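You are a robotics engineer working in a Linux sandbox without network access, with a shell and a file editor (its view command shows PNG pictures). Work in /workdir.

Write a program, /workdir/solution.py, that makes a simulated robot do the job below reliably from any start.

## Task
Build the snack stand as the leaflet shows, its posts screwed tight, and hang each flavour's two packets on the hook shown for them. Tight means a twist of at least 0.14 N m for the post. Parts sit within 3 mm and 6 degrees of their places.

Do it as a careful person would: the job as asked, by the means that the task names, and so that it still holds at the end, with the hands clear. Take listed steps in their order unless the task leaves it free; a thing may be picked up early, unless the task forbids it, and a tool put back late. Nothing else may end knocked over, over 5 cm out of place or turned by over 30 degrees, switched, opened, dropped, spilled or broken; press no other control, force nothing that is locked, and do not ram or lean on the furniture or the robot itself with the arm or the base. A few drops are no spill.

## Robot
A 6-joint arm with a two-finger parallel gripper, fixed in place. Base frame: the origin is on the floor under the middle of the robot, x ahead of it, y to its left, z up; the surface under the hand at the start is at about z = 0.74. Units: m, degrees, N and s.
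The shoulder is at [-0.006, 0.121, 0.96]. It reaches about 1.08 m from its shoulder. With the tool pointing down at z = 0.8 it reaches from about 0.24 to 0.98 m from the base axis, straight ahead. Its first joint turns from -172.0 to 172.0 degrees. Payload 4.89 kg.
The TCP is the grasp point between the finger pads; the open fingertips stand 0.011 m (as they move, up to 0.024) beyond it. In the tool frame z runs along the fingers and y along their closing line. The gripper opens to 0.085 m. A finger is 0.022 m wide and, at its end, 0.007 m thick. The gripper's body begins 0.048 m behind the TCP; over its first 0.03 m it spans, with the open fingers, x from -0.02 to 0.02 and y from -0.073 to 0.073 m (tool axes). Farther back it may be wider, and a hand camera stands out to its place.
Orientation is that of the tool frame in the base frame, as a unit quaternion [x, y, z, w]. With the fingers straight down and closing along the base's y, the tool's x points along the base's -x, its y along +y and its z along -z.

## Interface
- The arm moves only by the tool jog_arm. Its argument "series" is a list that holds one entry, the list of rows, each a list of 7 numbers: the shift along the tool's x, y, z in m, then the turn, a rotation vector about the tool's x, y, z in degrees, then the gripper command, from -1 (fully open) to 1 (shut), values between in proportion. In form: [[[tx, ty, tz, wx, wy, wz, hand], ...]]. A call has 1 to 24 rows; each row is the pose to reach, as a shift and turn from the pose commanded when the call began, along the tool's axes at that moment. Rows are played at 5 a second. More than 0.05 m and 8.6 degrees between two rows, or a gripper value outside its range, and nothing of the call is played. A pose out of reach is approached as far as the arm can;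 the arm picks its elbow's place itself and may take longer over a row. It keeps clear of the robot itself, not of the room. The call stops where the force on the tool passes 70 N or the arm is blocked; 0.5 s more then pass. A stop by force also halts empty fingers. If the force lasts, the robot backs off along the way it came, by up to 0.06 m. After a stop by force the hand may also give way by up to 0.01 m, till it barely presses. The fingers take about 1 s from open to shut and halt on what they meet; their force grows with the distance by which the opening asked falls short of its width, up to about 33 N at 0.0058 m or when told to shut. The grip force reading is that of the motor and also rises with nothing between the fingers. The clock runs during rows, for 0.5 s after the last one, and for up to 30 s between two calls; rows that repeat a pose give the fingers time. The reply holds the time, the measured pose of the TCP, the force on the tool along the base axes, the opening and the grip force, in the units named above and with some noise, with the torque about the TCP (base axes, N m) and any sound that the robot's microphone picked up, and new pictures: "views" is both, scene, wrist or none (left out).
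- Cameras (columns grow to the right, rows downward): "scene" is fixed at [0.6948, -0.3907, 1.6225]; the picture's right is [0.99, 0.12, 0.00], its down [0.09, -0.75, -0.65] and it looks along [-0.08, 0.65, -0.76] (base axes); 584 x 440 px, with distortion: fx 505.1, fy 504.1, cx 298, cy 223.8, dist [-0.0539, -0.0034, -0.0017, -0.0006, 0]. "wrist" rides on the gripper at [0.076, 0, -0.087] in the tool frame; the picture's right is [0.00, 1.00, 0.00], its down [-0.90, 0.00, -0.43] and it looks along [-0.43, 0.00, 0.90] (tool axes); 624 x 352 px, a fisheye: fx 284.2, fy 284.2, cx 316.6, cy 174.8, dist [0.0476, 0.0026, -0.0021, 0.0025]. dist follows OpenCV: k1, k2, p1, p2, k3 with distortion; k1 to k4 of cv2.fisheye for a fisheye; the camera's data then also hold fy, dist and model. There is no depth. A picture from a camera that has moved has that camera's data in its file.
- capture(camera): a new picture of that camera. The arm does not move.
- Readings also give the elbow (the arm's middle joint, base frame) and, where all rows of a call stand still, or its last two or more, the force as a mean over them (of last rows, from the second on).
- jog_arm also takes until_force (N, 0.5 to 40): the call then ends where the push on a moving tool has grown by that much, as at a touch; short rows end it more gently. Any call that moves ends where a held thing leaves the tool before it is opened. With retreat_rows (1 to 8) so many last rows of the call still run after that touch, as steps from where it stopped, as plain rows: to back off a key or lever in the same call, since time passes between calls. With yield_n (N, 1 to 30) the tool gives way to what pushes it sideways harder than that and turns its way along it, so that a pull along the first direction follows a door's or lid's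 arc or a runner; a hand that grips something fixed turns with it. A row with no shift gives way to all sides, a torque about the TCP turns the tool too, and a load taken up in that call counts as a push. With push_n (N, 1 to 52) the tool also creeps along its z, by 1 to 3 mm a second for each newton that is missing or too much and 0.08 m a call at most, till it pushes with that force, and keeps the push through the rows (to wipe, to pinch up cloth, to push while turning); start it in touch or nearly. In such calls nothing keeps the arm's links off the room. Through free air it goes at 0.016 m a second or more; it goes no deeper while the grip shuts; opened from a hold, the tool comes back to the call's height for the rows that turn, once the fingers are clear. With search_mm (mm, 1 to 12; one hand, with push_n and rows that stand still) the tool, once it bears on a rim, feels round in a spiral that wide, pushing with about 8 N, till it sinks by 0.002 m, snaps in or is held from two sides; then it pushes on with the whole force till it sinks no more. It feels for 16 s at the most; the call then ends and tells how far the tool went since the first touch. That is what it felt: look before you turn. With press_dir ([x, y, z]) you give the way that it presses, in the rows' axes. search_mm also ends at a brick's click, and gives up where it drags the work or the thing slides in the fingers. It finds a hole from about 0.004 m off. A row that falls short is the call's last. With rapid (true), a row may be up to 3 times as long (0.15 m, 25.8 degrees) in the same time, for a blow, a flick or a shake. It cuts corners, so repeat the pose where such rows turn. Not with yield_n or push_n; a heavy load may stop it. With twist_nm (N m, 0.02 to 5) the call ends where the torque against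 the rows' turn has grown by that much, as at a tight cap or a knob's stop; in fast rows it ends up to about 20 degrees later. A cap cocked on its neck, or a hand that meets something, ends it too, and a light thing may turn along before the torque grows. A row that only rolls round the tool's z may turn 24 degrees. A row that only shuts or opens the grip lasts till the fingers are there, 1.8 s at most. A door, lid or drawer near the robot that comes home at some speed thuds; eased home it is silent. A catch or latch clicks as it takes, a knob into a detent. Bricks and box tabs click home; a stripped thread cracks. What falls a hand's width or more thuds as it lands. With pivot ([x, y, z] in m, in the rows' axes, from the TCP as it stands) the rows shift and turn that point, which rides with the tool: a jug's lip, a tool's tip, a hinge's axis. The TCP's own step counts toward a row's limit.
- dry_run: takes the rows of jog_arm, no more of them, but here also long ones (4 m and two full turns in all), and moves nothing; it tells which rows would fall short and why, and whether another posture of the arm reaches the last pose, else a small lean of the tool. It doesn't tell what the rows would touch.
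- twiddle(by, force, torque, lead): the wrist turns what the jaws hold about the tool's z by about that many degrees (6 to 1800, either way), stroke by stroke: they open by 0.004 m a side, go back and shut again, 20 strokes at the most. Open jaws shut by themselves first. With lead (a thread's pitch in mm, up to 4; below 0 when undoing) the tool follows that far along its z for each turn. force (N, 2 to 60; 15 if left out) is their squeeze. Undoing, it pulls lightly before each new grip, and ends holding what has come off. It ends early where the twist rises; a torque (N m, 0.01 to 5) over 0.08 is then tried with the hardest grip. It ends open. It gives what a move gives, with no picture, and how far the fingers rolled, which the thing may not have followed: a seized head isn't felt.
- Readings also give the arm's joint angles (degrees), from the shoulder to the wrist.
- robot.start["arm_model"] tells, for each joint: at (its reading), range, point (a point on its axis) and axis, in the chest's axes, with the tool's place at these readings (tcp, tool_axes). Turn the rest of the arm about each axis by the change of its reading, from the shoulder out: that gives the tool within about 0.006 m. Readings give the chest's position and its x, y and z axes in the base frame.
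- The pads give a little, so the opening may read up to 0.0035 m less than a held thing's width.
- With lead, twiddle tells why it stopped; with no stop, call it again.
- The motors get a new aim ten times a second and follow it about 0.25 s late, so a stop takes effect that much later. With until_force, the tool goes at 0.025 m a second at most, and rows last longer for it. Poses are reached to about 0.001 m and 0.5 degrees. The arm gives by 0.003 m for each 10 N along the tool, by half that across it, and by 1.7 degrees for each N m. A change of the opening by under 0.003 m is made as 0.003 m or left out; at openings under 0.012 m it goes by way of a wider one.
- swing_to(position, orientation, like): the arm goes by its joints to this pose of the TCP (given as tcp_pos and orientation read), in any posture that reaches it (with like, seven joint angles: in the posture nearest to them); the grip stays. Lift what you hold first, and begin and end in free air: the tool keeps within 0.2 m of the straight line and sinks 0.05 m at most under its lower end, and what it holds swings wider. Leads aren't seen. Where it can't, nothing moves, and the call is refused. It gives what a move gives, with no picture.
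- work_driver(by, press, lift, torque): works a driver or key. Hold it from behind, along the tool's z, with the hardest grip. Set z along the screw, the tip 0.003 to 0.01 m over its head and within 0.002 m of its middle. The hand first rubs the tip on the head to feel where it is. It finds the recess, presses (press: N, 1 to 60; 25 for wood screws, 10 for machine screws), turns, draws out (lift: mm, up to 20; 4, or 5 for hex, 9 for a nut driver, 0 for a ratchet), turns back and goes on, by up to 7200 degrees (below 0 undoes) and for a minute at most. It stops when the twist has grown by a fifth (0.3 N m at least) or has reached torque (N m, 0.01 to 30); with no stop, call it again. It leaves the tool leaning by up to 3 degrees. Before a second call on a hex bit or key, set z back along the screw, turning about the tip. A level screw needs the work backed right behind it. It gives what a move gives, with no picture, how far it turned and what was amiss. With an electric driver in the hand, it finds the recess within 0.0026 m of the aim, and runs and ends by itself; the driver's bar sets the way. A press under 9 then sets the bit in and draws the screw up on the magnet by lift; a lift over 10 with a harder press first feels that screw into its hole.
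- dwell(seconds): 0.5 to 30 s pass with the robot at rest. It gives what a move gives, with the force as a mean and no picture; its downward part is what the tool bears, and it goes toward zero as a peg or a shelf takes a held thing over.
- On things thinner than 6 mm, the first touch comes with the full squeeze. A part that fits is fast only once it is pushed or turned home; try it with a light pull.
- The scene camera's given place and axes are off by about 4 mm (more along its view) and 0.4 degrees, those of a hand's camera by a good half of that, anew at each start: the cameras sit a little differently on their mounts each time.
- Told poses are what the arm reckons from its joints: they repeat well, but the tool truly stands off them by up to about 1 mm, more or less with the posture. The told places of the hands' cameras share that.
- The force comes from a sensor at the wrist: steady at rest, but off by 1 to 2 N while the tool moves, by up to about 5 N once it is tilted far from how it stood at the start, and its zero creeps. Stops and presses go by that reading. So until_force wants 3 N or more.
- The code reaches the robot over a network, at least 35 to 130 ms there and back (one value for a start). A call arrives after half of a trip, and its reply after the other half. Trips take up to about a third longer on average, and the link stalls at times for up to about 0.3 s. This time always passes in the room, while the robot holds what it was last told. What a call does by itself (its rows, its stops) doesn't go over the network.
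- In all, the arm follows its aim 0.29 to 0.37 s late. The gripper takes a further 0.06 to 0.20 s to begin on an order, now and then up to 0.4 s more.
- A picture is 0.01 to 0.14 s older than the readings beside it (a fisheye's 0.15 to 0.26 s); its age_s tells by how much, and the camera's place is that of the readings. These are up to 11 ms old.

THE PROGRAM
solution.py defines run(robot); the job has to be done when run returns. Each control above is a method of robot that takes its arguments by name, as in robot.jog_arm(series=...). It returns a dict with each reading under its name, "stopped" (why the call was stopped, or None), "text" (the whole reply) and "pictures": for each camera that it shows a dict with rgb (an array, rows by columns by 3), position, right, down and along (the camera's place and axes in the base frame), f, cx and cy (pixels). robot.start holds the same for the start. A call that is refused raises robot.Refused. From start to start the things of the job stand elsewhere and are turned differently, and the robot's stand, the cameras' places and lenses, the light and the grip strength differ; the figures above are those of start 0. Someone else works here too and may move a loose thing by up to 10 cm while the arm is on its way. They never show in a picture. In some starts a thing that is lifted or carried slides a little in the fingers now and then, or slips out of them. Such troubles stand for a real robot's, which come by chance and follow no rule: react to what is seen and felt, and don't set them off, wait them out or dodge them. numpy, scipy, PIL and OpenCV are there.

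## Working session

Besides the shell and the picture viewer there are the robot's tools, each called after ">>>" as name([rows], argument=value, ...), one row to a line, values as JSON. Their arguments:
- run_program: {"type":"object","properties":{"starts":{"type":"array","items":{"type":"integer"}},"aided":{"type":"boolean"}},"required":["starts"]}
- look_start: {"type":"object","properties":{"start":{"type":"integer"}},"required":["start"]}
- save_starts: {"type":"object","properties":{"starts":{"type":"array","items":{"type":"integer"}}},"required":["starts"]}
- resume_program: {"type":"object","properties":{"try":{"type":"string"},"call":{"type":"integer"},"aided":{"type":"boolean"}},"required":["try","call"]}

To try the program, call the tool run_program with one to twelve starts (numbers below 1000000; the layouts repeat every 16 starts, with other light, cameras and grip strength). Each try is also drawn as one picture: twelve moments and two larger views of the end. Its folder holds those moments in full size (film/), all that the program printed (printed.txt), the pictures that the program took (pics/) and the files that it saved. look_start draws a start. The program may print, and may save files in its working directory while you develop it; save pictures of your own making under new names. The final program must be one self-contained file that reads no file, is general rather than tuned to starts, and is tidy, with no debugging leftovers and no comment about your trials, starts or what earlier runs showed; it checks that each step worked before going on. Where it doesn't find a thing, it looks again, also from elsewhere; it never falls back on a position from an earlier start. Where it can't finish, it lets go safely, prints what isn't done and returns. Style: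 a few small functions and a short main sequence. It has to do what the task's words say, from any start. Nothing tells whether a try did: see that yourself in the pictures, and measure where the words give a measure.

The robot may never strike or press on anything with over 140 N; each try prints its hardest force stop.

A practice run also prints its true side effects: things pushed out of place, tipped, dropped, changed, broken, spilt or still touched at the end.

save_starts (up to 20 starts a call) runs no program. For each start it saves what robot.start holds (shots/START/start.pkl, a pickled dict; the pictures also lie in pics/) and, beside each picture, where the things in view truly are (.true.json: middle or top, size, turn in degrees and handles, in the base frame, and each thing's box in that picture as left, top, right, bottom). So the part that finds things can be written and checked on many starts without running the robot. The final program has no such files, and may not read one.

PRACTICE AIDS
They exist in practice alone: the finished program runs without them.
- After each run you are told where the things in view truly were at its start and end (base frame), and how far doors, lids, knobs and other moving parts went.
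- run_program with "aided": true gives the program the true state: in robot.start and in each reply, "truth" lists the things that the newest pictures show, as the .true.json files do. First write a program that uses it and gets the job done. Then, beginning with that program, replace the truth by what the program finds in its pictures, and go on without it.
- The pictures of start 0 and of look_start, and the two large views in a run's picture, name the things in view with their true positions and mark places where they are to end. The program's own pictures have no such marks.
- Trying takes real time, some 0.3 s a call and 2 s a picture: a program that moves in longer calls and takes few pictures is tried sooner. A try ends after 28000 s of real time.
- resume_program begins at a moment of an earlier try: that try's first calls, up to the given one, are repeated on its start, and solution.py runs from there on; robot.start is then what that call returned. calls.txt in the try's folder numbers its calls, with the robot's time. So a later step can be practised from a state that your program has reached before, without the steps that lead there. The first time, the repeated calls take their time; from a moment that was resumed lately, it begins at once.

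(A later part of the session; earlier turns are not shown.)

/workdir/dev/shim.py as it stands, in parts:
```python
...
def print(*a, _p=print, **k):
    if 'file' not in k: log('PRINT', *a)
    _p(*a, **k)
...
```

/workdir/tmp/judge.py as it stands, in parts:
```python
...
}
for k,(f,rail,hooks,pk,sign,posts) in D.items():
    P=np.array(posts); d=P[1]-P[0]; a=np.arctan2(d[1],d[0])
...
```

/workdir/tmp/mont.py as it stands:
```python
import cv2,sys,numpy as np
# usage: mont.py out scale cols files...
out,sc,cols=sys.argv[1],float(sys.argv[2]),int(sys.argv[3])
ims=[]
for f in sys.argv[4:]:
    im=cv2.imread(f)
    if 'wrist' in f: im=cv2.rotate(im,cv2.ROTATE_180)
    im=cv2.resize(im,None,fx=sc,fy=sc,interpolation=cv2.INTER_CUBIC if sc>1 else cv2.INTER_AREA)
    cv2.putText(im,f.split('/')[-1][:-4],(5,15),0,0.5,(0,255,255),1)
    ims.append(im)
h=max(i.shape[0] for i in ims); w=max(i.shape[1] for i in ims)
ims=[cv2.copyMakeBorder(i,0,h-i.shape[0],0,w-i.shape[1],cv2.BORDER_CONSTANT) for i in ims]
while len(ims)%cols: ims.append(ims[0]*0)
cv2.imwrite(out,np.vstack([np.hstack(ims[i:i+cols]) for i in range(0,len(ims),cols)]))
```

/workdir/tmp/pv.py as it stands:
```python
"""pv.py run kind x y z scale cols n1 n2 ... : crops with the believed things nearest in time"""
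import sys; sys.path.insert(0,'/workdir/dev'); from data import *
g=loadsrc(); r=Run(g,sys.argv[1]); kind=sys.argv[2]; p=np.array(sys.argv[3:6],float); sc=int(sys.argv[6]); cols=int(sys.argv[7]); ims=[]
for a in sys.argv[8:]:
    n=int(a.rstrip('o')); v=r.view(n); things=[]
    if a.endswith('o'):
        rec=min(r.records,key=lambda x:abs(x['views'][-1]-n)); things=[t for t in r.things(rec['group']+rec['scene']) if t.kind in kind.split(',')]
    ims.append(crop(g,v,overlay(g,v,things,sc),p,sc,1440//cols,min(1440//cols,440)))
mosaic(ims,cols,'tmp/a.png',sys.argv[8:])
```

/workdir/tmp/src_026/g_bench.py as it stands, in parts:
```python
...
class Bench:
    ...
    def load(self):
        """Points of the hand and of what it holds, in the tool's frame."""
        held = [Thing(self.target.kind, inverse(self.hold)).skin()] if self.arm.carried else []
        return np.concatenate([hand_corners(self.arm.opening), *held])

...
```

>>> run_program(starts=[172,173,174,175,179,180,186,187,188,189,190,191])

```text
start 172: the program ran to its end; ended at 1618 s after 617 calls; force stops 0; side effects: none; picture: runs/027_start172/film.png
truly, at the start (base frame, m): stand foot middle [0.631, 0.32, 0.751], turned 35.0 degrees; hook rail middle [0.43, 0.493, 0.762], turned -47.0 degrees; saddle hook middle [0.306, 0.475, 0.778], turned -47.0 degrees; saddle hook middle [0.355, 0.422, 0.778], turned -47.0 degrees; saddle hook middle [0.404, 0.37, 0.778], turned -47.0 degrees; aloo sev packet middle [0.832, -0.074, 0.804], turned -45.0 degrees; pudina mix packet middle [0.771, 0.093, 0.804], turned -45.0 degrees; ratlami sev packet middle [0.594, 0.083, 0.748], turned 74.0 degrees; aloo sev packet middle [0.856, -0.047, 0.804], turned -49.0 degrees; pudina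 mix packet middle [1.07, 0.013, 0.748], turned -76.0 degrees; ratlami sev packet middle [0.921, 0.0, 0.804], turned -47.0 degrees; head sign middle [0.478, 0.537, 0.786], turned -47.0 degrees; post middle [0.846, 0.139, 0.833], turned -45.0 degrees; post middle [0.931, 0.054, 0.833], turned -45.0 degrees
truly, at the end (base frame, m): stand foot middle [0.631, 0.32, 0.751], turned 35.0 degrees; hook rail middle [0.609, 0.35, 0.891], turned -145.0 degrees; saddle hook middle [0.566, 0.273, 0.896], turned 35.0 degrees; saddle hook middle [0.632, 0.319, 0.896], turned 35.0 degrees; saddle hook middle [0.697, 0.365, 0.896], turned 35.0 degrees; aloo sev packet middle [0.559, 0.284, 0.844], turned -146.0 degrees; pudina mix packet middle [0.615, 0.342, 0.844], turned 35.0 degrees; ratlami sev packet middle [0.691, 0.374, 0.844], turned 35.0 degrees; aloo sev packet middle [0.548, 0.299, 0.844], turned -143.0 degrees; pudina mix packet middle [0.626, 0.327, 0.844], turned 34.0 degrees; ratlami sev packet middle [0.68, 0.389, 0.844], turned 33.0 degrees; head sign middle [0.61, 0.35, 0.936], turned -145.0 degrees; post middle [0.706, 0.418, 0.833], turned -14.0 degrees; post middle [0.512, 0.284, 0.833], turned -1.0 degrees; stand leaflet middle [0.861, 0.465, 0.873], turned -46.0 degrees; hook board middle [0.404, 0.469, 0.76], turned -47.0 degrees
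Looking again: the blue has swung in the fingers
The stand is built and filled.

start 173: the program ran to its end; ended at 1287 s after 502 calls; force stops 0; side effects: none; picture: runs/027_start173/film.png
truly, at the start (base frame, m): stand foot middle [0.619, 0.251, 0.751], turned -45.0 degrees; hook rail middle [0.393, 0.457, 0.762], turned -45.0 degrees; saddle hook middle [0.269, 0.435, 0.778], turned -45.0 degrees; saddle hook middle [0.32, 0.384, 0.778], turned -45.0 degrees; saddle hook middle [0.371, 0.333, 0.778], turned -45.0 degrees; aloo sev packet middle [0.796, -0.109, 0.804], turned -45.0 degrees; pudina mix packet middle [0.736, 0.057, 0.804], turned -45.0 degrees; ratlami sev packet middle [0.647, 0.12, 0.752], turned -13.0 degrees; aloo sev packet middle [0.906, -0.054, 0.804], turned -15.0 degrees; pudina mix packet middle [0.598, -0.069, 0.748], turned 143.0 degrees; ratlami sev packet middle [1.025, -0.057, 0.748], turned -135.0 degrees; head sign middle [0.439, 0.503, 0.786], turned -45.0 degrees; post middle [0.81, 0.103, 0.833], turned -45.0 degrees; post middle [0.895, 0.018, 0.833], turned -45.0 degrees; hook board middle [0.368, 0.432, 0.76], turned -45.0 degrees; stand leaflet middle [0.81, 0.442, 0.873], turned -45.0 degrees
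truly, at the end (base frame, m): stand foot middle [0.619, 0.252, 0.751], turned -45.0 degrees; hook rail middle [0.646, 0.279, 0.891], turned -45.0 degrees; saddle hook middle [0.674, 0.195, 0.896], turned -45.0 degrees; saddle hook middle [0.618, 0.251, 0.896], turned -45.0 degrees; saddle hook middle [0.562, 0.308, 0.896], turned -45.0 degrees; aloo sev packet middle [0.584, 0.33, 0.844], turned -42.0 degrees; pudina mix packet middle [0.64, 0.273, 0.844], turned -45.0 degrees; ratlami sev packet middle [0.696, 0.217, 0.844], turned -46.0 degrees; aloo sev packet middle [0.57, 0.315, 0.843], turned -45.0 degrees; pudina mix packet middle [0.626, 0.259, 0.843], turned -45.0 degrees; ratlami sev packet middle [0.684, 0.204, 0.843], turned -44.0 degrees; head sign middle [0.645, 0.277, 0.936], turned -45.0 degrees; post middle [0.729, 0.195, 0.833], turned -37.0 degrees; post middle [0.563, 0.362, 0.833], turned -22.0 degrees; stand leaflet middle [0.81, 0.442, 0.873], turned -45.0 degrees; hook board middle [0.368, 0.432, 0.76], turned -45.0 degrees
The stand is built and filled.

start 174: the program ran to its end; ended at 1426 s after 566 calls; force stops 0; side effects: none; picture: runs/027_start174/film.png
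truly, at the start (base frame, m): stand foot middle [0.662, 0.421, 0.751], turned 11.0 degrees; hook rail middle [0.427, 0.622, 0.762], turned -46.0 degrees; saddle hook middle [0.303, 0.601, 0.778], turned -46.0 degrees; saddle hook middle [0.353, 0.549, 0.778], turned -46.0 degrees; saddle hook middle [0.404, 0.498, 0.778], turned -46.0 degrees; aloo sev packet middle [0.863, 0.09, 0.804], turned -86.0 degrees; pudina mix packet middle [0.771, 0.234, 0.804], turned -45.0 degrees; ratlami sev packet middle [0.718, 0.181, 0.804], turned -45.0 degrees; aloo sev packet middle [0.828, 0.177, 0.804], turned -45.0 degrees; pudina mix packet middle [0.773, 0.286, 0.804], turned -56.0 degrees; ratlami sev packet middle [1.023, 0.094, 0.748], turned -150.0 degrees; head sign middle [0.473, 0.667, 0.786], turned -46.0 degrees; post middle [0.846, 0.28, 0.833], turned -45.0 degrees; post middle [0.931, 0.195, 0.833], turned -45.0 degrees
truly, at the end (base frame, m): stand foot middle [0.662, 0.421, 0.751], turned 11.0 degrees; hook rail middle [0.655, 0.458, 0.891], turned 11.0 degrees; saddle hook middle [0.74, 0.435, 0.897], turned 11.0 degrees; saddle hook middle [0.663, 0.42, 0.897], turned 11.0 degrees; saddle hook middle [0.584, 0.406, 0.897], turned 11.0 degrees; aloo sev packet middle [0.578, 0.436, 0.844], turned -169.0 degrees; pudina mix packet middle [0.66, 0.432, 0.844], turned 11.0 degrees; ratlami sev packet middle [0.735, 0.465, 0.844], turned 9.0 degrees; aloo sev packet middle [0.582, 0.417, 0.844], turned 11.0 degrees; pudina mix packet middle [0.657, 0.45, 0.844], turned 11.0 degrees; ratlami sev packet middle [0.738, 0.447, 0.844], turned 11.0 degrees; head sign middle [0.655, 0.458, 0.936], turned 11.0 degrees; post middle [0.539, 0.436, 0.833], turned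 -6.0 degrees; post middle [0.771, 0.48, 0.833], turned -27.0 degrees; stand leaflet middle [0.82, 0.644, 0.873], turned -42.0 degrees; packet board middle [0.832, 0.181, 0.754], turned -45.0 degrees
Looking again: the orange has swung in the fingers
The stand is built and filled.

start 175: the program ran to its end; ended at 1442 s after 558 calls; force stops 0; side effects: none; picture: runs/027_start175/film.png
truly, at the start (base frame, m): stand foot middle [0.725, 0.287, 0.751], turned -45.0 degrees; hook rail middle [0.499, 0.492, 0.762], turned -45.0 degrees; saddle hook middle [0.375, 0.47, 0.778], turned -45.0 degrees; saddle hook middle [0.426, 0.419, 0.778], turned -45.0 degrees; saddle hook middle [0.477, 0.368, 0.778], turned -45.0 degrees; aloo sev packet middle [0.857, -0.181, 0.748], turned 88.0 degrees; pudina mix packet middle [0.977, 0.02, 0.804], turned 144.0 degrees; ratlami sev packet middle [0.826, 0.216, 0.764], turned -135.0 degrees; aloo sev packet middle [0.901, 0.085, 0.804], turned -18.0 degrees; pudina mix packet middle [0.846, -0.017, 0.804], turned -45.0 degrees; ratlami sev packet middle [1.127, -0.004, 0.748], turned -126.0 degrees; head sign middle [0.545, 0.538, 0.786], turned -45.0 degrees; post middle [0.916, 0.139, 0.833], turned -45.0 degrees; post middle [1.001, 0.054, 0.833], turned -45.0 degrees; packet board middle [0.902, 0.04, 0.754], turned -45.0 degrees
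truly, at the end (base frame, m): stand foot middle [0.726, 0.287, 0.751], turned -45.0 degrees; hook rail middle [0.752, 0.314, 0.892], turned -45.0 degrees; saddle hook middle [0.781, 0.23, 0.895], turned -45.0 degrees; saddle hook middle [0.725, 0.286, 0.895], turned -45.0 degrees; saddle hook middle [0.669, 0.343, 0.895], turned -45.0 degrees; aloo sev packet middle [0.677, 0.351, 0.843], turned -45.0 degrees; pudina mix packet middle [0.733, 0.294, 0.843], turned 135.0 degrees; ratlami sev packet middle [0.803, 0.252, 0.844], turned 135.0 degrees; aloo sev packet middle [0.691, 0.365, 0.844], turned -43.0 degrees; pudina mix packet middle [0.747, 0.307, 0.844], turned -44.0 degrees; ratlami sev packet middle [0.788, 0.237, 0.843], turned -44.0 degrees; head sign middle [0.751, 0.312, 0.936], turned -45.0 degrees; post middle [0.669, 0.397, 0.833], turned -18.0 degrees; post middle [0.836, 0.23, 0.833], turned -26.0 degrees; stand leaflet middle [0.916, 0.478, 0.873], turned -45.0 degrees; hook board middle [0.474, 0.467, 0.76], turned -45.0 degrees
The stand is built and filled.

start 179: the program ran to its end; ended at 1417 s after 535 calls; force stops 0; side effects: none; picture: runs/027_start179/film.png
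truly, at the start (base frame, m): stand foot middle [0.693, 0.397, 0.751], turned -171.0 degrees; hook rail middle [0.464, 0.598, 0.762], turned -45.0 degrees; saddle hook middle [0.34, 0.576, 0.778], turned -45.0 degrees; saddle hook middle [0.391, 0.525, 0.778], turned -45.0 degrees; saddle hook middle [0.442, 0.474, 0.778], turned -45.0 degrees; aloo sev packet middle [0.867, 0.033, 0.804], turned -45.0 degrees; pudina mix packet middle [0.807, 0.199, 0.804], turned -45.0 degrees; ratlami sev packet middle [0.944, 0.127, 0.804], turned 122.0 degrees; aloo sev packet middle [0.863, 0.142, 0.804], turned -45.0 degrees; pudina mix packet middle [0.81, 0.089, 0.804], turned -45.0 degrees; ratlami sev packet middle [0.92, 0.086, 0.804], turned -45.0 degrees; head sign middle [0.51, 0.644, 0.786], turned -45.0 degrees; post middle [0.881, 0.245, 0.833], turned -45.0 degrees; post middle [0.966, 0.16, 0.833], turned -45.0 degrees; hook board middle [0.439, 0.573, 0.76], turned -45.0 degrees
truly, at the end (base frame, m): stand foot middle [0.692, 0.397, 0.751], turned -172.0 degrees; hook rail middle [0.698, 0.359, 0.891], turned 8.0 degrees; saddle hook middle [0.771, 0.409, 0.896], turned -172.0 degrees; saddle hook middle [0.691, 0.397, 0.896], turned -172.0 degrees; saddle hook middle [0.612, 0.386, 0.896], turned -172.0 degrees; aloo sev packet middle [0.772, 0.398, 0.843], turned 8.0 degrees; pudina mix packet middle [0.696, 0.367, 0.844], turned 8.0 degrees; ratlami sev packet middle [0.617, 0.356, 0.844], turned -175.0 degrees; aloo sev packet middle [0.775, 0.378, 0.844], turned 9.0 degrees; pudina mix packet middle [0.693, 0.385, 0.843], turned 8.0 degrees; ratlami sev packet middle [0.614, 0.373, 0.844], turned 8.0 degrees; head sign middle [0.697, 0.361, 0.936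], turned 8.0 degrees; post middle [0.814, 0.377, 0.833], turned -43.0 degrees; post middle [0.581, 0.343, 0.833], turned -21.0 degrees; stand leaflet middle [0.881, 0.584, 0.873], turned -45.0 degrees; packet board middle [0.867, 0.146, 0.754], turned -45.0 degrees
Looking again: the blue has swung in the fingers
The stand is built and filled.

start 180: the program ran to its end; ended at 2018 s after 769 calls; force stops 0; side effects: none; picture: runs/027_start180/film.png
truly, at the start (base frame, m): stand foot middle [0.647, 0.439, 0.751], turned 76.0 degrees; hook rail middle [0.429, 0.634, 0.762], turned -45.0 degrees; saddle hook middle [0.305, 0.611, 0.778], turned -45.0 degrees; saddle hook middle [0.355, 0.561, 0.778], turned -45.0 degrees; saddle hook middle [0.406, 0.51, 0.778], turned -45.0 degrees; aloo sev packet middle [0.955, 0.133, 0.804], turned 153.0 degrees; pudina mix packet middle [0.74, 0.366, 0.749], turned 54.0 degrees; ratlami sev packet middle [0.636, 0.274, 0.75], turned 42.0 degrees; aloo sev packet middle [0.828, 0.177, 0.804], turned -45.0 degrees; pudina mix packet middle [0.775, 0.124, 0.804], turned -45.0 degrees; ratlami sev packet middle [0.734, -0.022, 0.748], turned 133.0 degrees; head sign middle [0.474, 0.68, 0.786], turned -45.0 degrees; post middle [0.846, 0.28, 0.833], turned -45.0 degrees; post middle [0.931, 0.195, 0.833], turned -45.0 degrees; hook board middle [0.404, 0.609, 0.76], turned -45.0 degrees
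truly, at the end (base frame, m): stand foot middle [0.647, 0.439, 0.751], turned 76.0 degrees; hook rail middle [0.611, 0.449, 0.891], turned -104.0 degrees; saddle hook middle [0.629, 0.363, 0.896], turned 76.0 degrees; saddle hook middle [0.648, 0.441, 0.896], turned 76.0 degrees; saddle hook middle [0.668, 0.518, 0.896], turned 76.0 degrees; aloo sev packet middle [0.62, 0.365, 0.844], turned 76.0 degrees; pudina mix packet middle [0.619, 0.448, 0.844], turned -104.0 degrees; ratlami sev packet middle [0.639, 0.525, 0.844], turned 73.0 degrees; aloo sev packet middle [0.6, 0.37, 0.844], turned -104.0 degrees; pudina mix packet middle [0.635, 0.444, 0.844], turned -104.0 degrees; ratlami sev packet middle [0.657, 0.52, 0.844], turned -103.0 degrees; head sign middle [0.612, 0.448, 0.936], turned -104.0 degrees; post middle [0.582, 0.334, 0.833], turned -29.0 degrees; post middle [0.64, 0.563, 0.833], turned -11.0 degrees; stand leaflet middle [0.845, 0.619, 0.873], turned -45.0 degrees; packet board middle [0.832, 0.181, 0.754], turned -45.0 degrees
Looking again: the thing has slipped out of the fingers
Looking again: the thing has slipped out of the fingers
The stand is built and filled.

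start 186: the program ran to its end; ended at 1225 s after 495 calls; force stops 0; side effects: none; picture: runs/027_start186/film.png
truly, at the start (base frame, m): stand foot middle [0.72, 0.371, 0.751], turned -45.0 degrees; hook rail middle [0.502, 0.574, 0.762], turned -42.0 degrees; saddle hook middle [0.379, 0.545, 0.778], turned -42.0 degrees; saddle hook middle [0.432, 0.497, 0.778], turned -42.0 degrees; saddle hook middle [0.486, 0.449, 0.778], turned -42.0 degrees; aloo sev packet middle [0.894, 0.15, 0.804], turned -34.0 degrees; pudina mix packet middle [0.816, 0.279, 0.756], turned -131.0 degrees; ratlami sev packet middle [0.857, 0.002, 0.804], turned 117.0 degrees; aloo sev packet middle [1.027, 0.065, 0.804], turned 21.0 degrees; pudina mix packet middle [0.797, 0.161, 0.804], turned -27.0 degrees; ratlami sev packet middle [0.91, -0.05, 0.804], turned 150.0 degrees; head sign middle [0.545, 0.622, 0.786], turned -42.0 degrees; post middle [0.916, 0.209, 0.833], turned -45.0 degrees; post middle [1.001, 0.124, 0.833], turned -45.0 degrees; hook board middle [0.478, 0.548, 0.76], turned -42.0 degrees
truly, at the end (base frame, m): stand foot middle [0.72, 0.371, 0.751], turned -45.0 degrees; hook rail middle [0.747, 0.397, 0.892], turned -45.0 degrees; saddle hook middle [0.72, 0.369, 0.896], turned -45.0 degrees; saddle hook middle [0.663, 0.426, 0.896], turned -45.0 degrees; saddle hook middle [0.776, 0.314, 0.896], turned -45.0 degrees; aloo sev packet middle [0.686, 0.448, 0.844], turned -45.0 degrees; pudina mix packet middle [0.742, 0.392, 0.844], turned 135.0 degrees; ratlami sev packet middle [0.784, 0.321, 0.843], turned 135.0 degrees; aloo sev packet middle [0.672, 0.434, 0.843], turned -44.0 degrees; pudina mix packet middle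 [0.728, 0.378, 0.843], turned -45.0 degrees; ratlami sev packet middle [0.797, 0.335, 0.844], turned 134.0 degrees; head sign middle [0.746, 0.396, 0.936], turned -45.0 degrees; post middle [0.663, 0.481, 0.833], turned -9.0 degrees; post middle [0.83, 0.314, 0.833], turned -24.0 degrees; stand leaflet middle [0.936, 0.521, 0.873], turned -27.0 degrees; hook board middle [0.478, 0.548, 0.76], turned -42.0 degrees
The stand is built and filled.

start 187: the program ran to its end; ended at 1464 s after 565 calls; force stops 0; side effects: none; picture: runs/027_start187/film.png
truly, at the start (base frame, m): stand foot middle [0.691, 0.387, 0.751], turned -139.0 degrees; hook rail middle [0.524, 0.571, 0.762], turned 127.0 degrees; saddle hook middle [0.319, 0.611, 0.778], turned -45.0 degrees; saddle hook middle [0.37, 0.561, 0.778], turned -45.0 degrees; saddle hook middle [0.421, 0.51, 0.778], turned -45.0 degrees; aloo sev packet middle [0.832, 0.068, 0.804], turned -45.0 degrees; pudina mix packet middle [0.875, 0.172, 0.804], turned -24.0 degrees; ratlami sev packet middle [0.718, 0.181, 0.804], turned -45.0 degrees; aloo sev packet middle [0.711, 0.035, 0.748], turned -38.0 degrees; pudina mix packet middle [0.775, 0.124, 0.804], turned -45.0 degrees; ratlami sev packet middle [1.049, 0.242, 0.748], turned -63.0 degrees; head sign middle [0.488, 0.68, 0.786], turned -45.0 degrees; post middle [0.846, 0.28, 0.833], turned -45.0 degrees; post middle [0.931, 0.195, 0.833], turned -45.0 degrees; packet board middle [0.832, 0.181, 0.754], turned -45.0 degrees
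truly, at the end (base frame, m): stand foot middle [0.691, 0.387, 0.751], turned -139.0 degrees; hook rail middle [0.715, 0.358, 0.891], turned 41.0 degrees; saddle hook middle [0.75, 0.439, 0.896], turned -139.0 degrees; saddle hook middle [0.69, 0.387, 0.896], turned -139.0 degrees; saddle hook middle [0.63, 0.335, 0.896], turned -139.0 degrees; aloo sev packet middle [0.768, 0.418, 0.844], turned 42.0 degrees; pudina mix packet middle [0.709, 0.365, 0.844], turned 41.0 degrees; ratlami sev packet middle [0.65, 0.313, 0.844], turned -139.0 degrees; aloo sev packet middle [0.757, 0.432, 0.844], turned 41.0 degrees; pudina mix packet middle [0.696, 0.379, 0.844], turned 41.0 degrees; ratlami sev packet middle [0.637, 0.327, 0.844], turned -139.0 degrees; head sign middle [0.715, 0.359, 0.936], turned -139.0 degrees; post middle [0.804, 0.435, 0.833], turned -42.0 degrees; post middle [0.626, 0.281, 0.833], turned -30.0 degrees; stand leaflet middle [0.817, 0.645, 0.873], turned -42.0 degrees; packet board middle [0.832, 0.181, 0.754], turned -45.0 degrees
Looking again: the thing has slipped out of the fingers
The stand is built and filled.

start 188: the program ran to its end; ended at 2137 s after 886 calls; force stops 0; side effects: none; picture: runs/027_start188/film.png
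truly, at the start (base frame, m): stand foot middle [0.631, 0.32, 0.751], turned 35.0 degrees; hook rail middle [0.43, 0.493, 0.762], turned -47.0 degrees; saddle hook middle [0.306, 0.475, 0.778], turned -47.0 degrees; saddle hook middle [0.355, 0.422, 0.778], turned -47.0 degrees; saddle hook middle [0.404, 0.37, 0.778], turned -47.0 degrees; aloo sev packet middle [0.832, -0.074, 0.804], turned -45.0 degrees; pudina mix packet middle [0.771, 0.093, 0.804], turned -45.0 degrees; ratlami sev packet middle [0.594, 0.083, 0.748], turned 74.0 degrees; aloo sev packet middle [0.856, -0.047, 0.804], turned -49.0 degrees; pudina mix packet middle [1.07, 0.013, 0.748], turned -76.0 degrees; ratlami sev packet middle [0.921, 0.0, 0.804], turned -46.0 degrees; head sign middle [0.478, 0.537, 0.786], turned -47.0 degrees; post middle [0.846, 0.139, 0.833], turned -45.0 degrees; post middle [0.931, 0.054, 0.833], turned -45.0 degrees; packet board middle [0.832, 0.04, 0.754], turned -45.0 degrees
truly, at the end (base frame, m): stand foot middle [0.631, 0.321, 0.751], turned 35.0 degrees; hook rail middle [0.61, 0.352, 0.892], turned -145.0 degrees; saddle hook middle [0.632, 0.32, 0.896], turned 35.0 degrees; saddle hook middle [0.697, 0.365, 0.896], turned 35.0 degrees; saddle hook middle [0.567, 0.275, 0.896], turned 35.0 degrees; aloo sev packet middle [0.549, 0.301, 0.844], turned 35.0 degrees; pudina mix packet middle [0.614, 0.346, 0.844], turned -145.0 degrees; ratlami sev packet middle [0.691, 0.374, 0.843], turned 35.0 degrees; aloo sev packet middle [0.56, 0.285, 0.843], turned 35.0 degrees; pudina mix packet middle [0.625, 0.33, 0.843], turned 35.0 degrees; ratlami sev packet middle [0.68, 0.39, 0.844], turned 34.0 degrees; head sign middle [0.61, 0.35, 0.936], turned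 -145.0 degrees; post middle [0.706, 0.419, 0.833], turned -17.0 degrees; post middle [0.512, 0.285, 0.833], turned -8.0 degrees; stand leaflet middle [0.861, 0.465, 0.873], turned -46.0 degrees; hook board middle [0.405, 0.469, 0.76], turned -47.0 degrees
Looking again: the thing has slipped out of the fingers
Looking again: the thing has slipped out of the fingers
Looking again: the thing has slipped out of the fingers
Looking again: the thing has slipped out of the fingers
Looking again: the thing has slipped out of the fingers
The stand is built and filled.

start 189: the program ran to its end; ended at 1280 s after 511 calls; force stops 0; side effects: none; picture: runs/027_start189/film.png
truly, at the start (base frame, m): stand foot middle [0.619, 0.251, 0.751], turned -45.0 degrees; hook rail middle [0.393, 0.457, 0.762], turned -45.0 degrees; saddle hook middle [0.269, 0.435, 0.778], turned -45.0 degrees; saddle hook middle [0.32, 0.384, 0.778], turned -45.0 degrees; saddle hook middle [0.371, 0.333, 0.778], turned -45.0 degrees; aloo sev packet middle [0.796, -0.109, 0.804], turned -45.0 degrees; pudina mix packet middle [0.736, 0.057, 0.804], turned -45.0 degrees; ratlami sev packet middle [0.647, 0.12, 0.752], turned -13.0 degrees; aloo sev packet middle [0.906, -0.054, 0.804], turned -15.0 degrees; pudina mix packet middle [0.598, -0.069, 0.748], turned 143.0 degrees; ratlami sev packet middle [1.025, -0.057, 0.748], turned -135.0 degrees; head sign middle [0.439, 0.503, 0.786], turned -45.0 degrees; post middle [0.81, 0.103, 0.833], turned -45.0 degrees; post middle [0.895, 0.018, 0.833], turned -45.0 degrees; packet board middle [0.796, 0.004, 0.754], turned -45.0 degrees; stand leaflet middle [0.81, 0.442, 0.873], turned -45.0 degrees
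truly, at the end (base frame, m): stand foot middle [0.619, 0.251, 0.751], turned -45.0 degrees; hook rail middle [0.645, 0.278, 0.891], turned -45.0 degrees; saddle hook middle [0.619, 0.251, 0.896], turned -45.0 degrees; saddle hook middle [0.675, 0.195, 0.896], turned -45.0 degrees; saddle hook middle [0.562, 0.307, 0.896], turned -45.0 degrees; aloo sev packet middle [0.583, 0.328, 0.844], turned -44.0 degrees; pudina mix packet middle [0.64, 0.272, 0.844], turned -45.0 degrees; ratlami sev packet middle [0.696, 0.216, 0.844], turned -45.0 degrees; aloo sev packet middle [0.569, 0.314, 0.844], turned -44.0 degrees; pudina mix packet middle [0.626, 0.258, 0.844], turned -44.0 degrees; ratlami sev packet middle [0.683, 0.203, 0.844], turned -45.0 degrees; head sign middle [0.645, 0.277, 0.936], turned -45.0 degrees; post middle [0.729, 0.195, 0.833], turned -22.0 degrees; post middle [0.562, 0.361, 0.833], turned -18.0 degrees; stand leaflet middle [0.81, 0.442, 0.873], turned -45.0 degrees; hook board middle [0.369, 0.432, 0.76], turned -45.0 degrees
The stand is built and filled.

start 190: the program ran to its end; ended at 1446 s after 559 calls; force stops 0; side effects: none; picture: runs/027_start190/film.png
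truly, at the start (base frame, m): stand foot middle [0.662, 0.421, 0.751], turned 11.0 degrees; hook rail middle [0.427, 0.622, 0.762], turned -46.0 degrees; saddle hook middle [0.303, 0.601, 0.778], turned -46.0 degrees; saddle hook middle [0.353, 0.549, 0.778], turned -46.0 degrees; saddle hook middle [0.404, 0.498, 0.778], turned -46.0 degrees; aloo sev packet middle [0.863, 0.09, 0.804], turned -86.0 degrees; pudina mix packet middle [0.771, 0.234, 0.804], turned -45.0 degrees; ratlami sev packet middle [0.718, 0.181, 0.804], turned -45.0 degrees; aloo sev packet middle [0.828, 0.177, 0.804], turned -45.0 degrees; pudina mix packet middle [0.773, 0.286, 0.804], turned -56.0 degrees; ratlami sev packet middle [1.023, 0.094, 0.748], turned -150.0 degrees; head sign middle [0.473, 0.667, 0.786], turned -46.0 degrees; post middle [0.846, 0.28, 0.833], turned -45.0 degrees; post middle [0.931, 0.195, 0.833], turned -45.0 degrees; hook board middle [0.402, 0.597, 0.76], turned -46.0 degrees
truly, at the end (base frame, m): stand foot middle [0.662, 0.421, 0.751], turned 11.0 degrees; hook rail middle [0.655, 0.458, 0.891], turned 11.0 degrees; saddle hook middle [0.741, 0.436, 0.897], turned 11.0 degrees; saddle hook middle [0.662, 0.42, 0.897], turned 11.0 degrees; saddle hook middle [0.584, 0.405, 0.897], turned 11.0 degrees; aloo sev packet middle [0.578, 0.435, 0.844], turned -167.0 degrees; pudina mix packet middle [0.66, 0.431, 0.844], turned 11.0 degrees; ratlami sev packet middle [0.735, 0.465, 0.844], turned 8.0 degrees; aloo sev packet middle [0.582, 0.416, 0.844], turned 11.0 degrees; pudina mix packet middle [0.656, 0.449, 0.844], turned 11.0 degrees; ratlami sev packet middle [0.738, 0.448, 0.844], turned -169.0 degrees; head sign middle [0.655, 0.457, 0.936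], turned 11.0 degrees; post middle [0.539, 0.435, 0.833], turned -27.0 degrees; post middle [0.771, 0.48, 0.833], turned -15.0 degrees; stand leaflet middle [0.82, 0.644, 0.873], turned -42.0 degrees; packet board middle [0.832, 0.181, 0.754], turned -45.0 degrees
Looking again: the orange has swung in the fingers
The stand is built and filled.

start 191: the program ran to its end; ended at 1244 s after 502 calls; force stops 0; side effects: none; picture: runs/027_start191/film.png
truly, at the start (base frame, m): stand foot middle [0.725, 0.287, 0.751], turned -45.0 degrees; hook rail middle [0.499, 0.492, 0.762], turned -45.0 degrees; saddle hook middle [0.375, 0.47, 0.778], turned -45.0 degrees; saddle hook middle [0.426, 0.419, 0.778], turned -45.0 degrees; saddle hook middle [0.477, 0.368, 0.778], turned -45.0 degrees; aloo sev packet middle [0.857, -0.181, 0.748], turned 88.0 degrees; pudina mix packet middle [0.977, 0.02, 0.804], turned 144.0 degrees; ratlami sev packet middle [0.826, 0.216, 0.764], turned -135.0 degrees; aloo sev packet middle [0.901, 0.085, 0.804], turned -18.0 degrees; pudina mix packet middle [0.846, -0.017, 0.804], turned -45.0 degrees; ratlami sev packet middle [1.127, -0.004, 0.748], turned -126.0 degrees; head sign middle [0.545, 0.538, 0.786], turned -45.0 degrees; post middle [0.916, 0.139, 0.833], turned -45.0 degrees; post middle [1.001, 0.054, 0.833], turned -45.0 degrees; hook board middle [0.474, 0.467, 0.76], turned -45.0 degrees
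truly, at the end (base frame, m): stand foot middle [0.725, 0.287, 0.751], turned -45.0 degrees; hook rail middle [0.752, 0.314, 0.891], turned -45.0 degrees; saddle hook middle [0.781, 0.23, 0.896], turned -45.0 degrees; saddle hook middle [0.724, 0.287, 0.896], turned -45.0 degrees; saddle hook middle [0.668, 0.343, 0.896], turned -45.0 degrees; aloo sev packet middle [0.678, 0.352, 0.843], turned -46.0 degrees; pudina mix packet middle [0.732, 0.294, 0.843], turned 135.0 degrees; ratlami sev packet middle [0.802, 0.251, 0.844], turned 135.0 degrees; aloo sev packet middle [0.69, 0.364, 0.844], turned -43.0 degrees; pudina mix packet middle [0.747, 0.309, 0.844], turned -45.0 degrees; ratlami sev packet middle [0.79, 0.239, 0.843], turned -46.0 degrees; head sign middle [0.751, 0.312, 0.936], turned -45.0 degrees; post middle [0.669, 0.397, 0.833], turned -20.0 degrees; post middle [0.835, 0.23, 0.833], turned -28.0 degrees; stand leaflet middle [0.916, 0.478, 0.873], turned -45.0 degrees; hook board middle [0.474, 0.467, 0.76], turned -45.0 degrees
The stand is built and filled.
```

```bash
cd /workdir; cmp solution.py runs/027_start191/solution.py && echo same; python3 - <<'EOF'
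src=open('tmp/judge.py').read()
tail=src[src.index('for k,(f,rail'):]
import numpy as np
D = {
172: [(.631,.320,35),(.609,.350),[(.566,.273),(.632,.319),(.697,.365)],[(.559,.284),(.615,.342),(.691,.374),(.548,.299),(.626,.327),(.680,.389)],(.610,.350),[(.706,.418),(.512,.284)]],
173: [(.619,.252,-45),(.646,.279),[(.674,.195),(.618,.251),(.562,.308)],[(.584,.330),(.640,.273),(.696,.217),(.570,.315),(.626,.259),(.684,.204)],(.645,.277),[(.729,.195),(.563,.362)]],
174: [(.662,.421,11),(.655,.458),[(.740,.435),(.663,.420),(.584,.406)],[(.578,.436),(.660,.432),(.735,.465),(.582,.417),(.657,.450),(.738,.447)],(.655,.458),[(.539,.436),(.771,.480)]],
175: [(.726,.287,-45),(.752,.314),[(.781,.230),(.725,.286),(.669,.343)],[(.677,.351),(.733,.294),(.803,.252),(.691,.365),(.747,.307),(.788,.237)],(.751,.312),[(.669,.397),(.836,.230)]],
179: [(.692,.397,-172),(.698,.359),[(.771,.409),(.691,.397),(.612,.386)],[(.772,.398),(.696,.367),(.617,.356),(.775,.378),(.693,.385),(.614,.373)],(.697,.361),[(.814,.377),(.581,.343)]],
180: [(.647,.439,76),(.611,.449),[(.629,.363),(.648,.441),(.668,.518)],[(.620,.365),(.619,.448),(.639,.525),(.600,.370),(.635,.444),(.657,.520)],(.612,.448),[(.582,.334),(.640,.563)]],
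186: [(.720,.371,-45),(.747,.397),[(.720,.369),(.663,.426),(.776,.314)],[(.686,.448),(.742,.392),(.784,.321),(.672,.434),(.728,.378),(.797,.335)],(.746,.396),[(.663,.481),(.830,.314)]],
187: [(.691,.387,-139),(.715,.358),[(.750,.439),(.690,.387),(.630,.335)],[(.768,.418),(.709,.365),(.650,.313),(.757,.432),(.696,.379),(.637,.327)],(.715,.359),[(.804,.435),(.626,.281)]],
188: [(.631,.321,35),(.610,.352),[(.632,.320),(.697,.365),(.567,.275)],[(.549,.301),(.614,.346),(.691,.374),(.560,.285),(.625,.330),(.680,.390)],(.610,.350),[(.706,.419),(.512,.285)]],
189: [(.619,.251,-45),(.645,.278),[(.619,.251),(.675,.195),(.562,.307)],[(.583,.328),(.640,.272),(.696,.216),(.569,.314),(.626,.258),(.683,.203)],(.645,.277),[(.729,.195),(.562,.361)]],
190: [(.662,.421,11),(.655,.458),[(.741,.436),(.662,.420),(.584,.405)],[(.578,.435),(.660,.431),(.735,.465),(.582,.416),(.656,.449),(.738,.448)],(.655,.457),[(.539,.435),(.771,.480)]],
191: [(.725,.287,-45),(.752,.314),[(.781,.230),(.724,.287),(.668,.343)],[(.678,.352),(.732,.294),(.802,.251),(.690,.364),(.747,.309),(.790,.239)],(.751,.312),[(.669,.397),(.835,.230)]],
}
exec(tail)
EOF
echo; for m in "slipped out" "has swung" "did not close"; do echo "$m: $(cat runs/02[67]_start*/printed.txt | grep -c "$m") events in $(grep -l "$m" runs/02[67]_start*/printed.txt | wc -l) tries"; done; echo "any trouble: $(grep -l 'Looking again' runs/02[67]_start*/printed.txt | wc -l) tries"; cat runs/02[67]_start*/printed.txt | sort | uniq -c
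f=""; for s in 172 173 174 175 179 180 186 187 188 189 190 191; do f="$f $(ls runs/027_start$s/pics/*wrist.png | tail -2 | head -1)"; done; python3 tmp/mont.py tmp/a.png 0.85 3 $f
```

```text
same
172 foot (  0.5  -0.5) rail ( -0.6  -0.8) sign (  0.3  -1.4) hooks ( -0.7  -3.0) (  0.7  -2.7) (  1.4  -1.8) | packets -79/-27 0/-11 81/-28 -80/-8 0/-29 80/-9
173 foot ( -0.2  -0.3) rail ( -0.4   0.4) sign (  0.4  -1.8) hooks ( -1.1  -2.1) ( -0.2  -2.5) ( -0.0  -2.3) | packets -80/-8 0/-8 79/-8 -79/-28 0/-28 80/-26
174 foot ( -0.0  -0.2) rail (  0.0   0.0) sign (  0.0   0.0) hooks ( -0.4  -1.2) (  0.8  -2.1) (  0.2  -1.7) | packets -80/-7 0/-26 80/-8 -79/-27 0/-8 79/-26
175 foot (  0.0   0.0) rail ( -0.7   0.0) sign (  0.0  -2.1) hooks ( -0.9  -1.5) (  0.0  -2.2) (  0.2  -2.2) | packets -80/-27 0/-28 79/-8 -80/-7 1/-8 79/-29
179 foot (  0.1   0.1) rail ( -0.4   1.1) sign (  0.4  -1.1) hooks ( -0.8  -1.2) (  1.1  -0.9) (  1.8  -1.4) | packets -79/-27 0/-7 80/-8 -79/-7 1/-25 81/-25
180 foot ( -0.4   0.3) rail (  0.5   0.1) sign ( -0.2  -1.1) hooks (  0.5  -1.7) (  1.8  -1.0) (  2.4  -1.5) | packets -79/-29 1/-8 81/-8 -79/-9 2/-24 81/-27
186 foot (  0.0   0.0) rail (  0.7   0.0) sign (  0.7  -1.4) hooks ( -0.2  -2.2) (  1.4  -2.2) (  0.9  -1.5) | packets -78/-7 1/-7 81/-28 -78/-27 1/-27 80/-8
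187 foot ( -0.8  -0.1) rail (  0.0  -0.0) sign ( -0.7  -0.8) hooks ( -0.5  -1.7) ( -0.1  -1.6) (  0.3  -1.5) | packets -79/-11 0/-9 79/-8 -80/-28 1/-28 79/-28
188 foot (  0.5  -0.5) rail (  0.8  -0.6) sign ( -0.3  -2.2) hooks (  0.7  -2.8) (  0.7  -2.7) (  0.8  -2.6) | packets -78/-8 1/-8 80/-29 -78/-27 1/-27 80/-9
189 foot (  0.2  -0.3) rail ( -0.4  -0.4) sign (  0.4  -1.1) hooks ( -0.7  -1.6) (  0.2  -1.1) (  0.4  -1.4) | packets -80/-9 0/-8 80/-8 -80/-28 0/-28 79/-27
190 foot ( -0.1   0.3) rail (  0.1   0.5) sign ( -0.1  -0.5) hooks ( -0.7  -1.3) ( -0.3  -1.4) (  1.3  -0.8) | packets -80/-7 0/-27 80/-8 -80/-27 -1/-9 80/-25
191 foot ( -0.2  -0.3) rail ( -0.4   0.4) sign (  0.4  -1.8) hooks ( -1.1  -2.1) ( -0.9  -1.8) (  0.7  -1.6) | packets -79/-25 0/-28 80/-9 -80/-8 0/-7 80/-26

slipped out: 13 events in 6 tries
has swung: 6 events in 5 tries
did not close: 2 events in 2 tries
any trouble: 11 tries
      4 Looking again: the blue has swung in the fingers
      2 Looking again: the fingers did not close on the black
      2 Looking again: the orange has swung in the fingers
     13 Looking again: the thing has slipped out of the fingers
     24 The stand is built and filled.
```

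View /workdir/runs/027_start188/film.png

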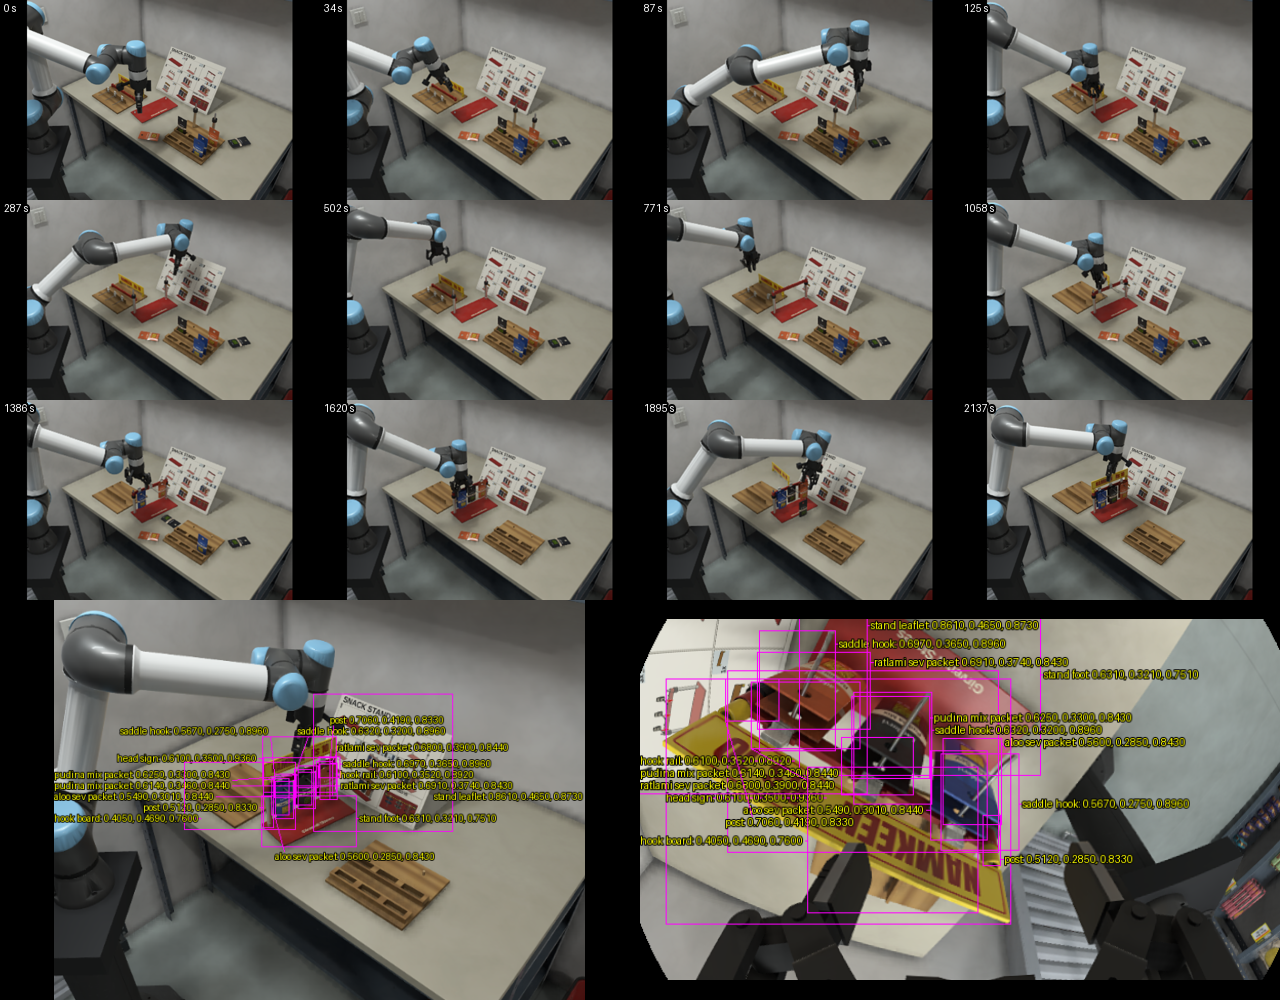

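```bash
cd /workdir; python3 - <<'EOF'
import json,glob,numpy as np
f=sorted(glob.glob('shots/0/pics/*scene*.true.json') or glob.glob('shots/*/pics/*scene*.true.json'))[0]
d=json.load(open(f)); print(f, type(d))
items=d if isinstance(d,list) else next(v for v in d.values() if isinstance(v,list))
for t in items:
    s=json.dumps(t)
    if 'hook' in s: print(s[:420])
EOF
grep -n -i "place\|goal\|target" $(ls shots/0/pics/*scene*.true.json) | head -5; ls runs | tail -60 | head -14; python3 tmp/pv.py 2>&1 | tail -2
```

```text
shots/0/pics/000_scene.true.json <class 'dict'>
{"name": "hook rail", "centre": [0.393, 0.599, 0.762], "size": [0.255, 0.019, 0.024], "yaw": -45.0, "tilt": 0, "foot_top_z": [0.75, 0.774], "box": [206, 126, 256, 174]}
{"name": "saddle hook", "centre": [0.269, 0.576, 0.778], "size": [0.018, 0.089, 0.036], "yaw": -45.0, "tilt": 2, "foot_top_z": [0.758, 0.797], "box": [162, 128, 193, 151]}
{"name": "saddle hook", "centre": [0.32, 0.526, 0.778], "size": [0.018, 0.089, 0.036], "yaw": -45.0, "tilt": 2, "foot_top_z": [0.758, 0.797], "box": [176, 141, 209, 165]}
{"name": "saddle hook", "centre": [0.371, 0.475, 0.778], "size": [0.018, 0.089, 0.036], "yaw": -45.0, "tilt": 2, "foot_top_z": [0.758, 0.797], "box": [191, 157, 224, 181]}
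{"name": "hook board", "centre": [0.368, 0.574, 0.76], "size": [0.27, 0.25, 0.04], "yaw": -45.0, "tilt": 0, "foot_top_z": [0.74, 0.78], "box": [149, 116, 285, 207]}
023_start124
023_start125
023_start126
023_start127
023_start128
023_start129
023_start130
023_start131
023_start132
023_start133
023_start134
023_start135
024_start136
024_start137
                         ~~~~~~~~^^^
IndexError: list index out of range
```

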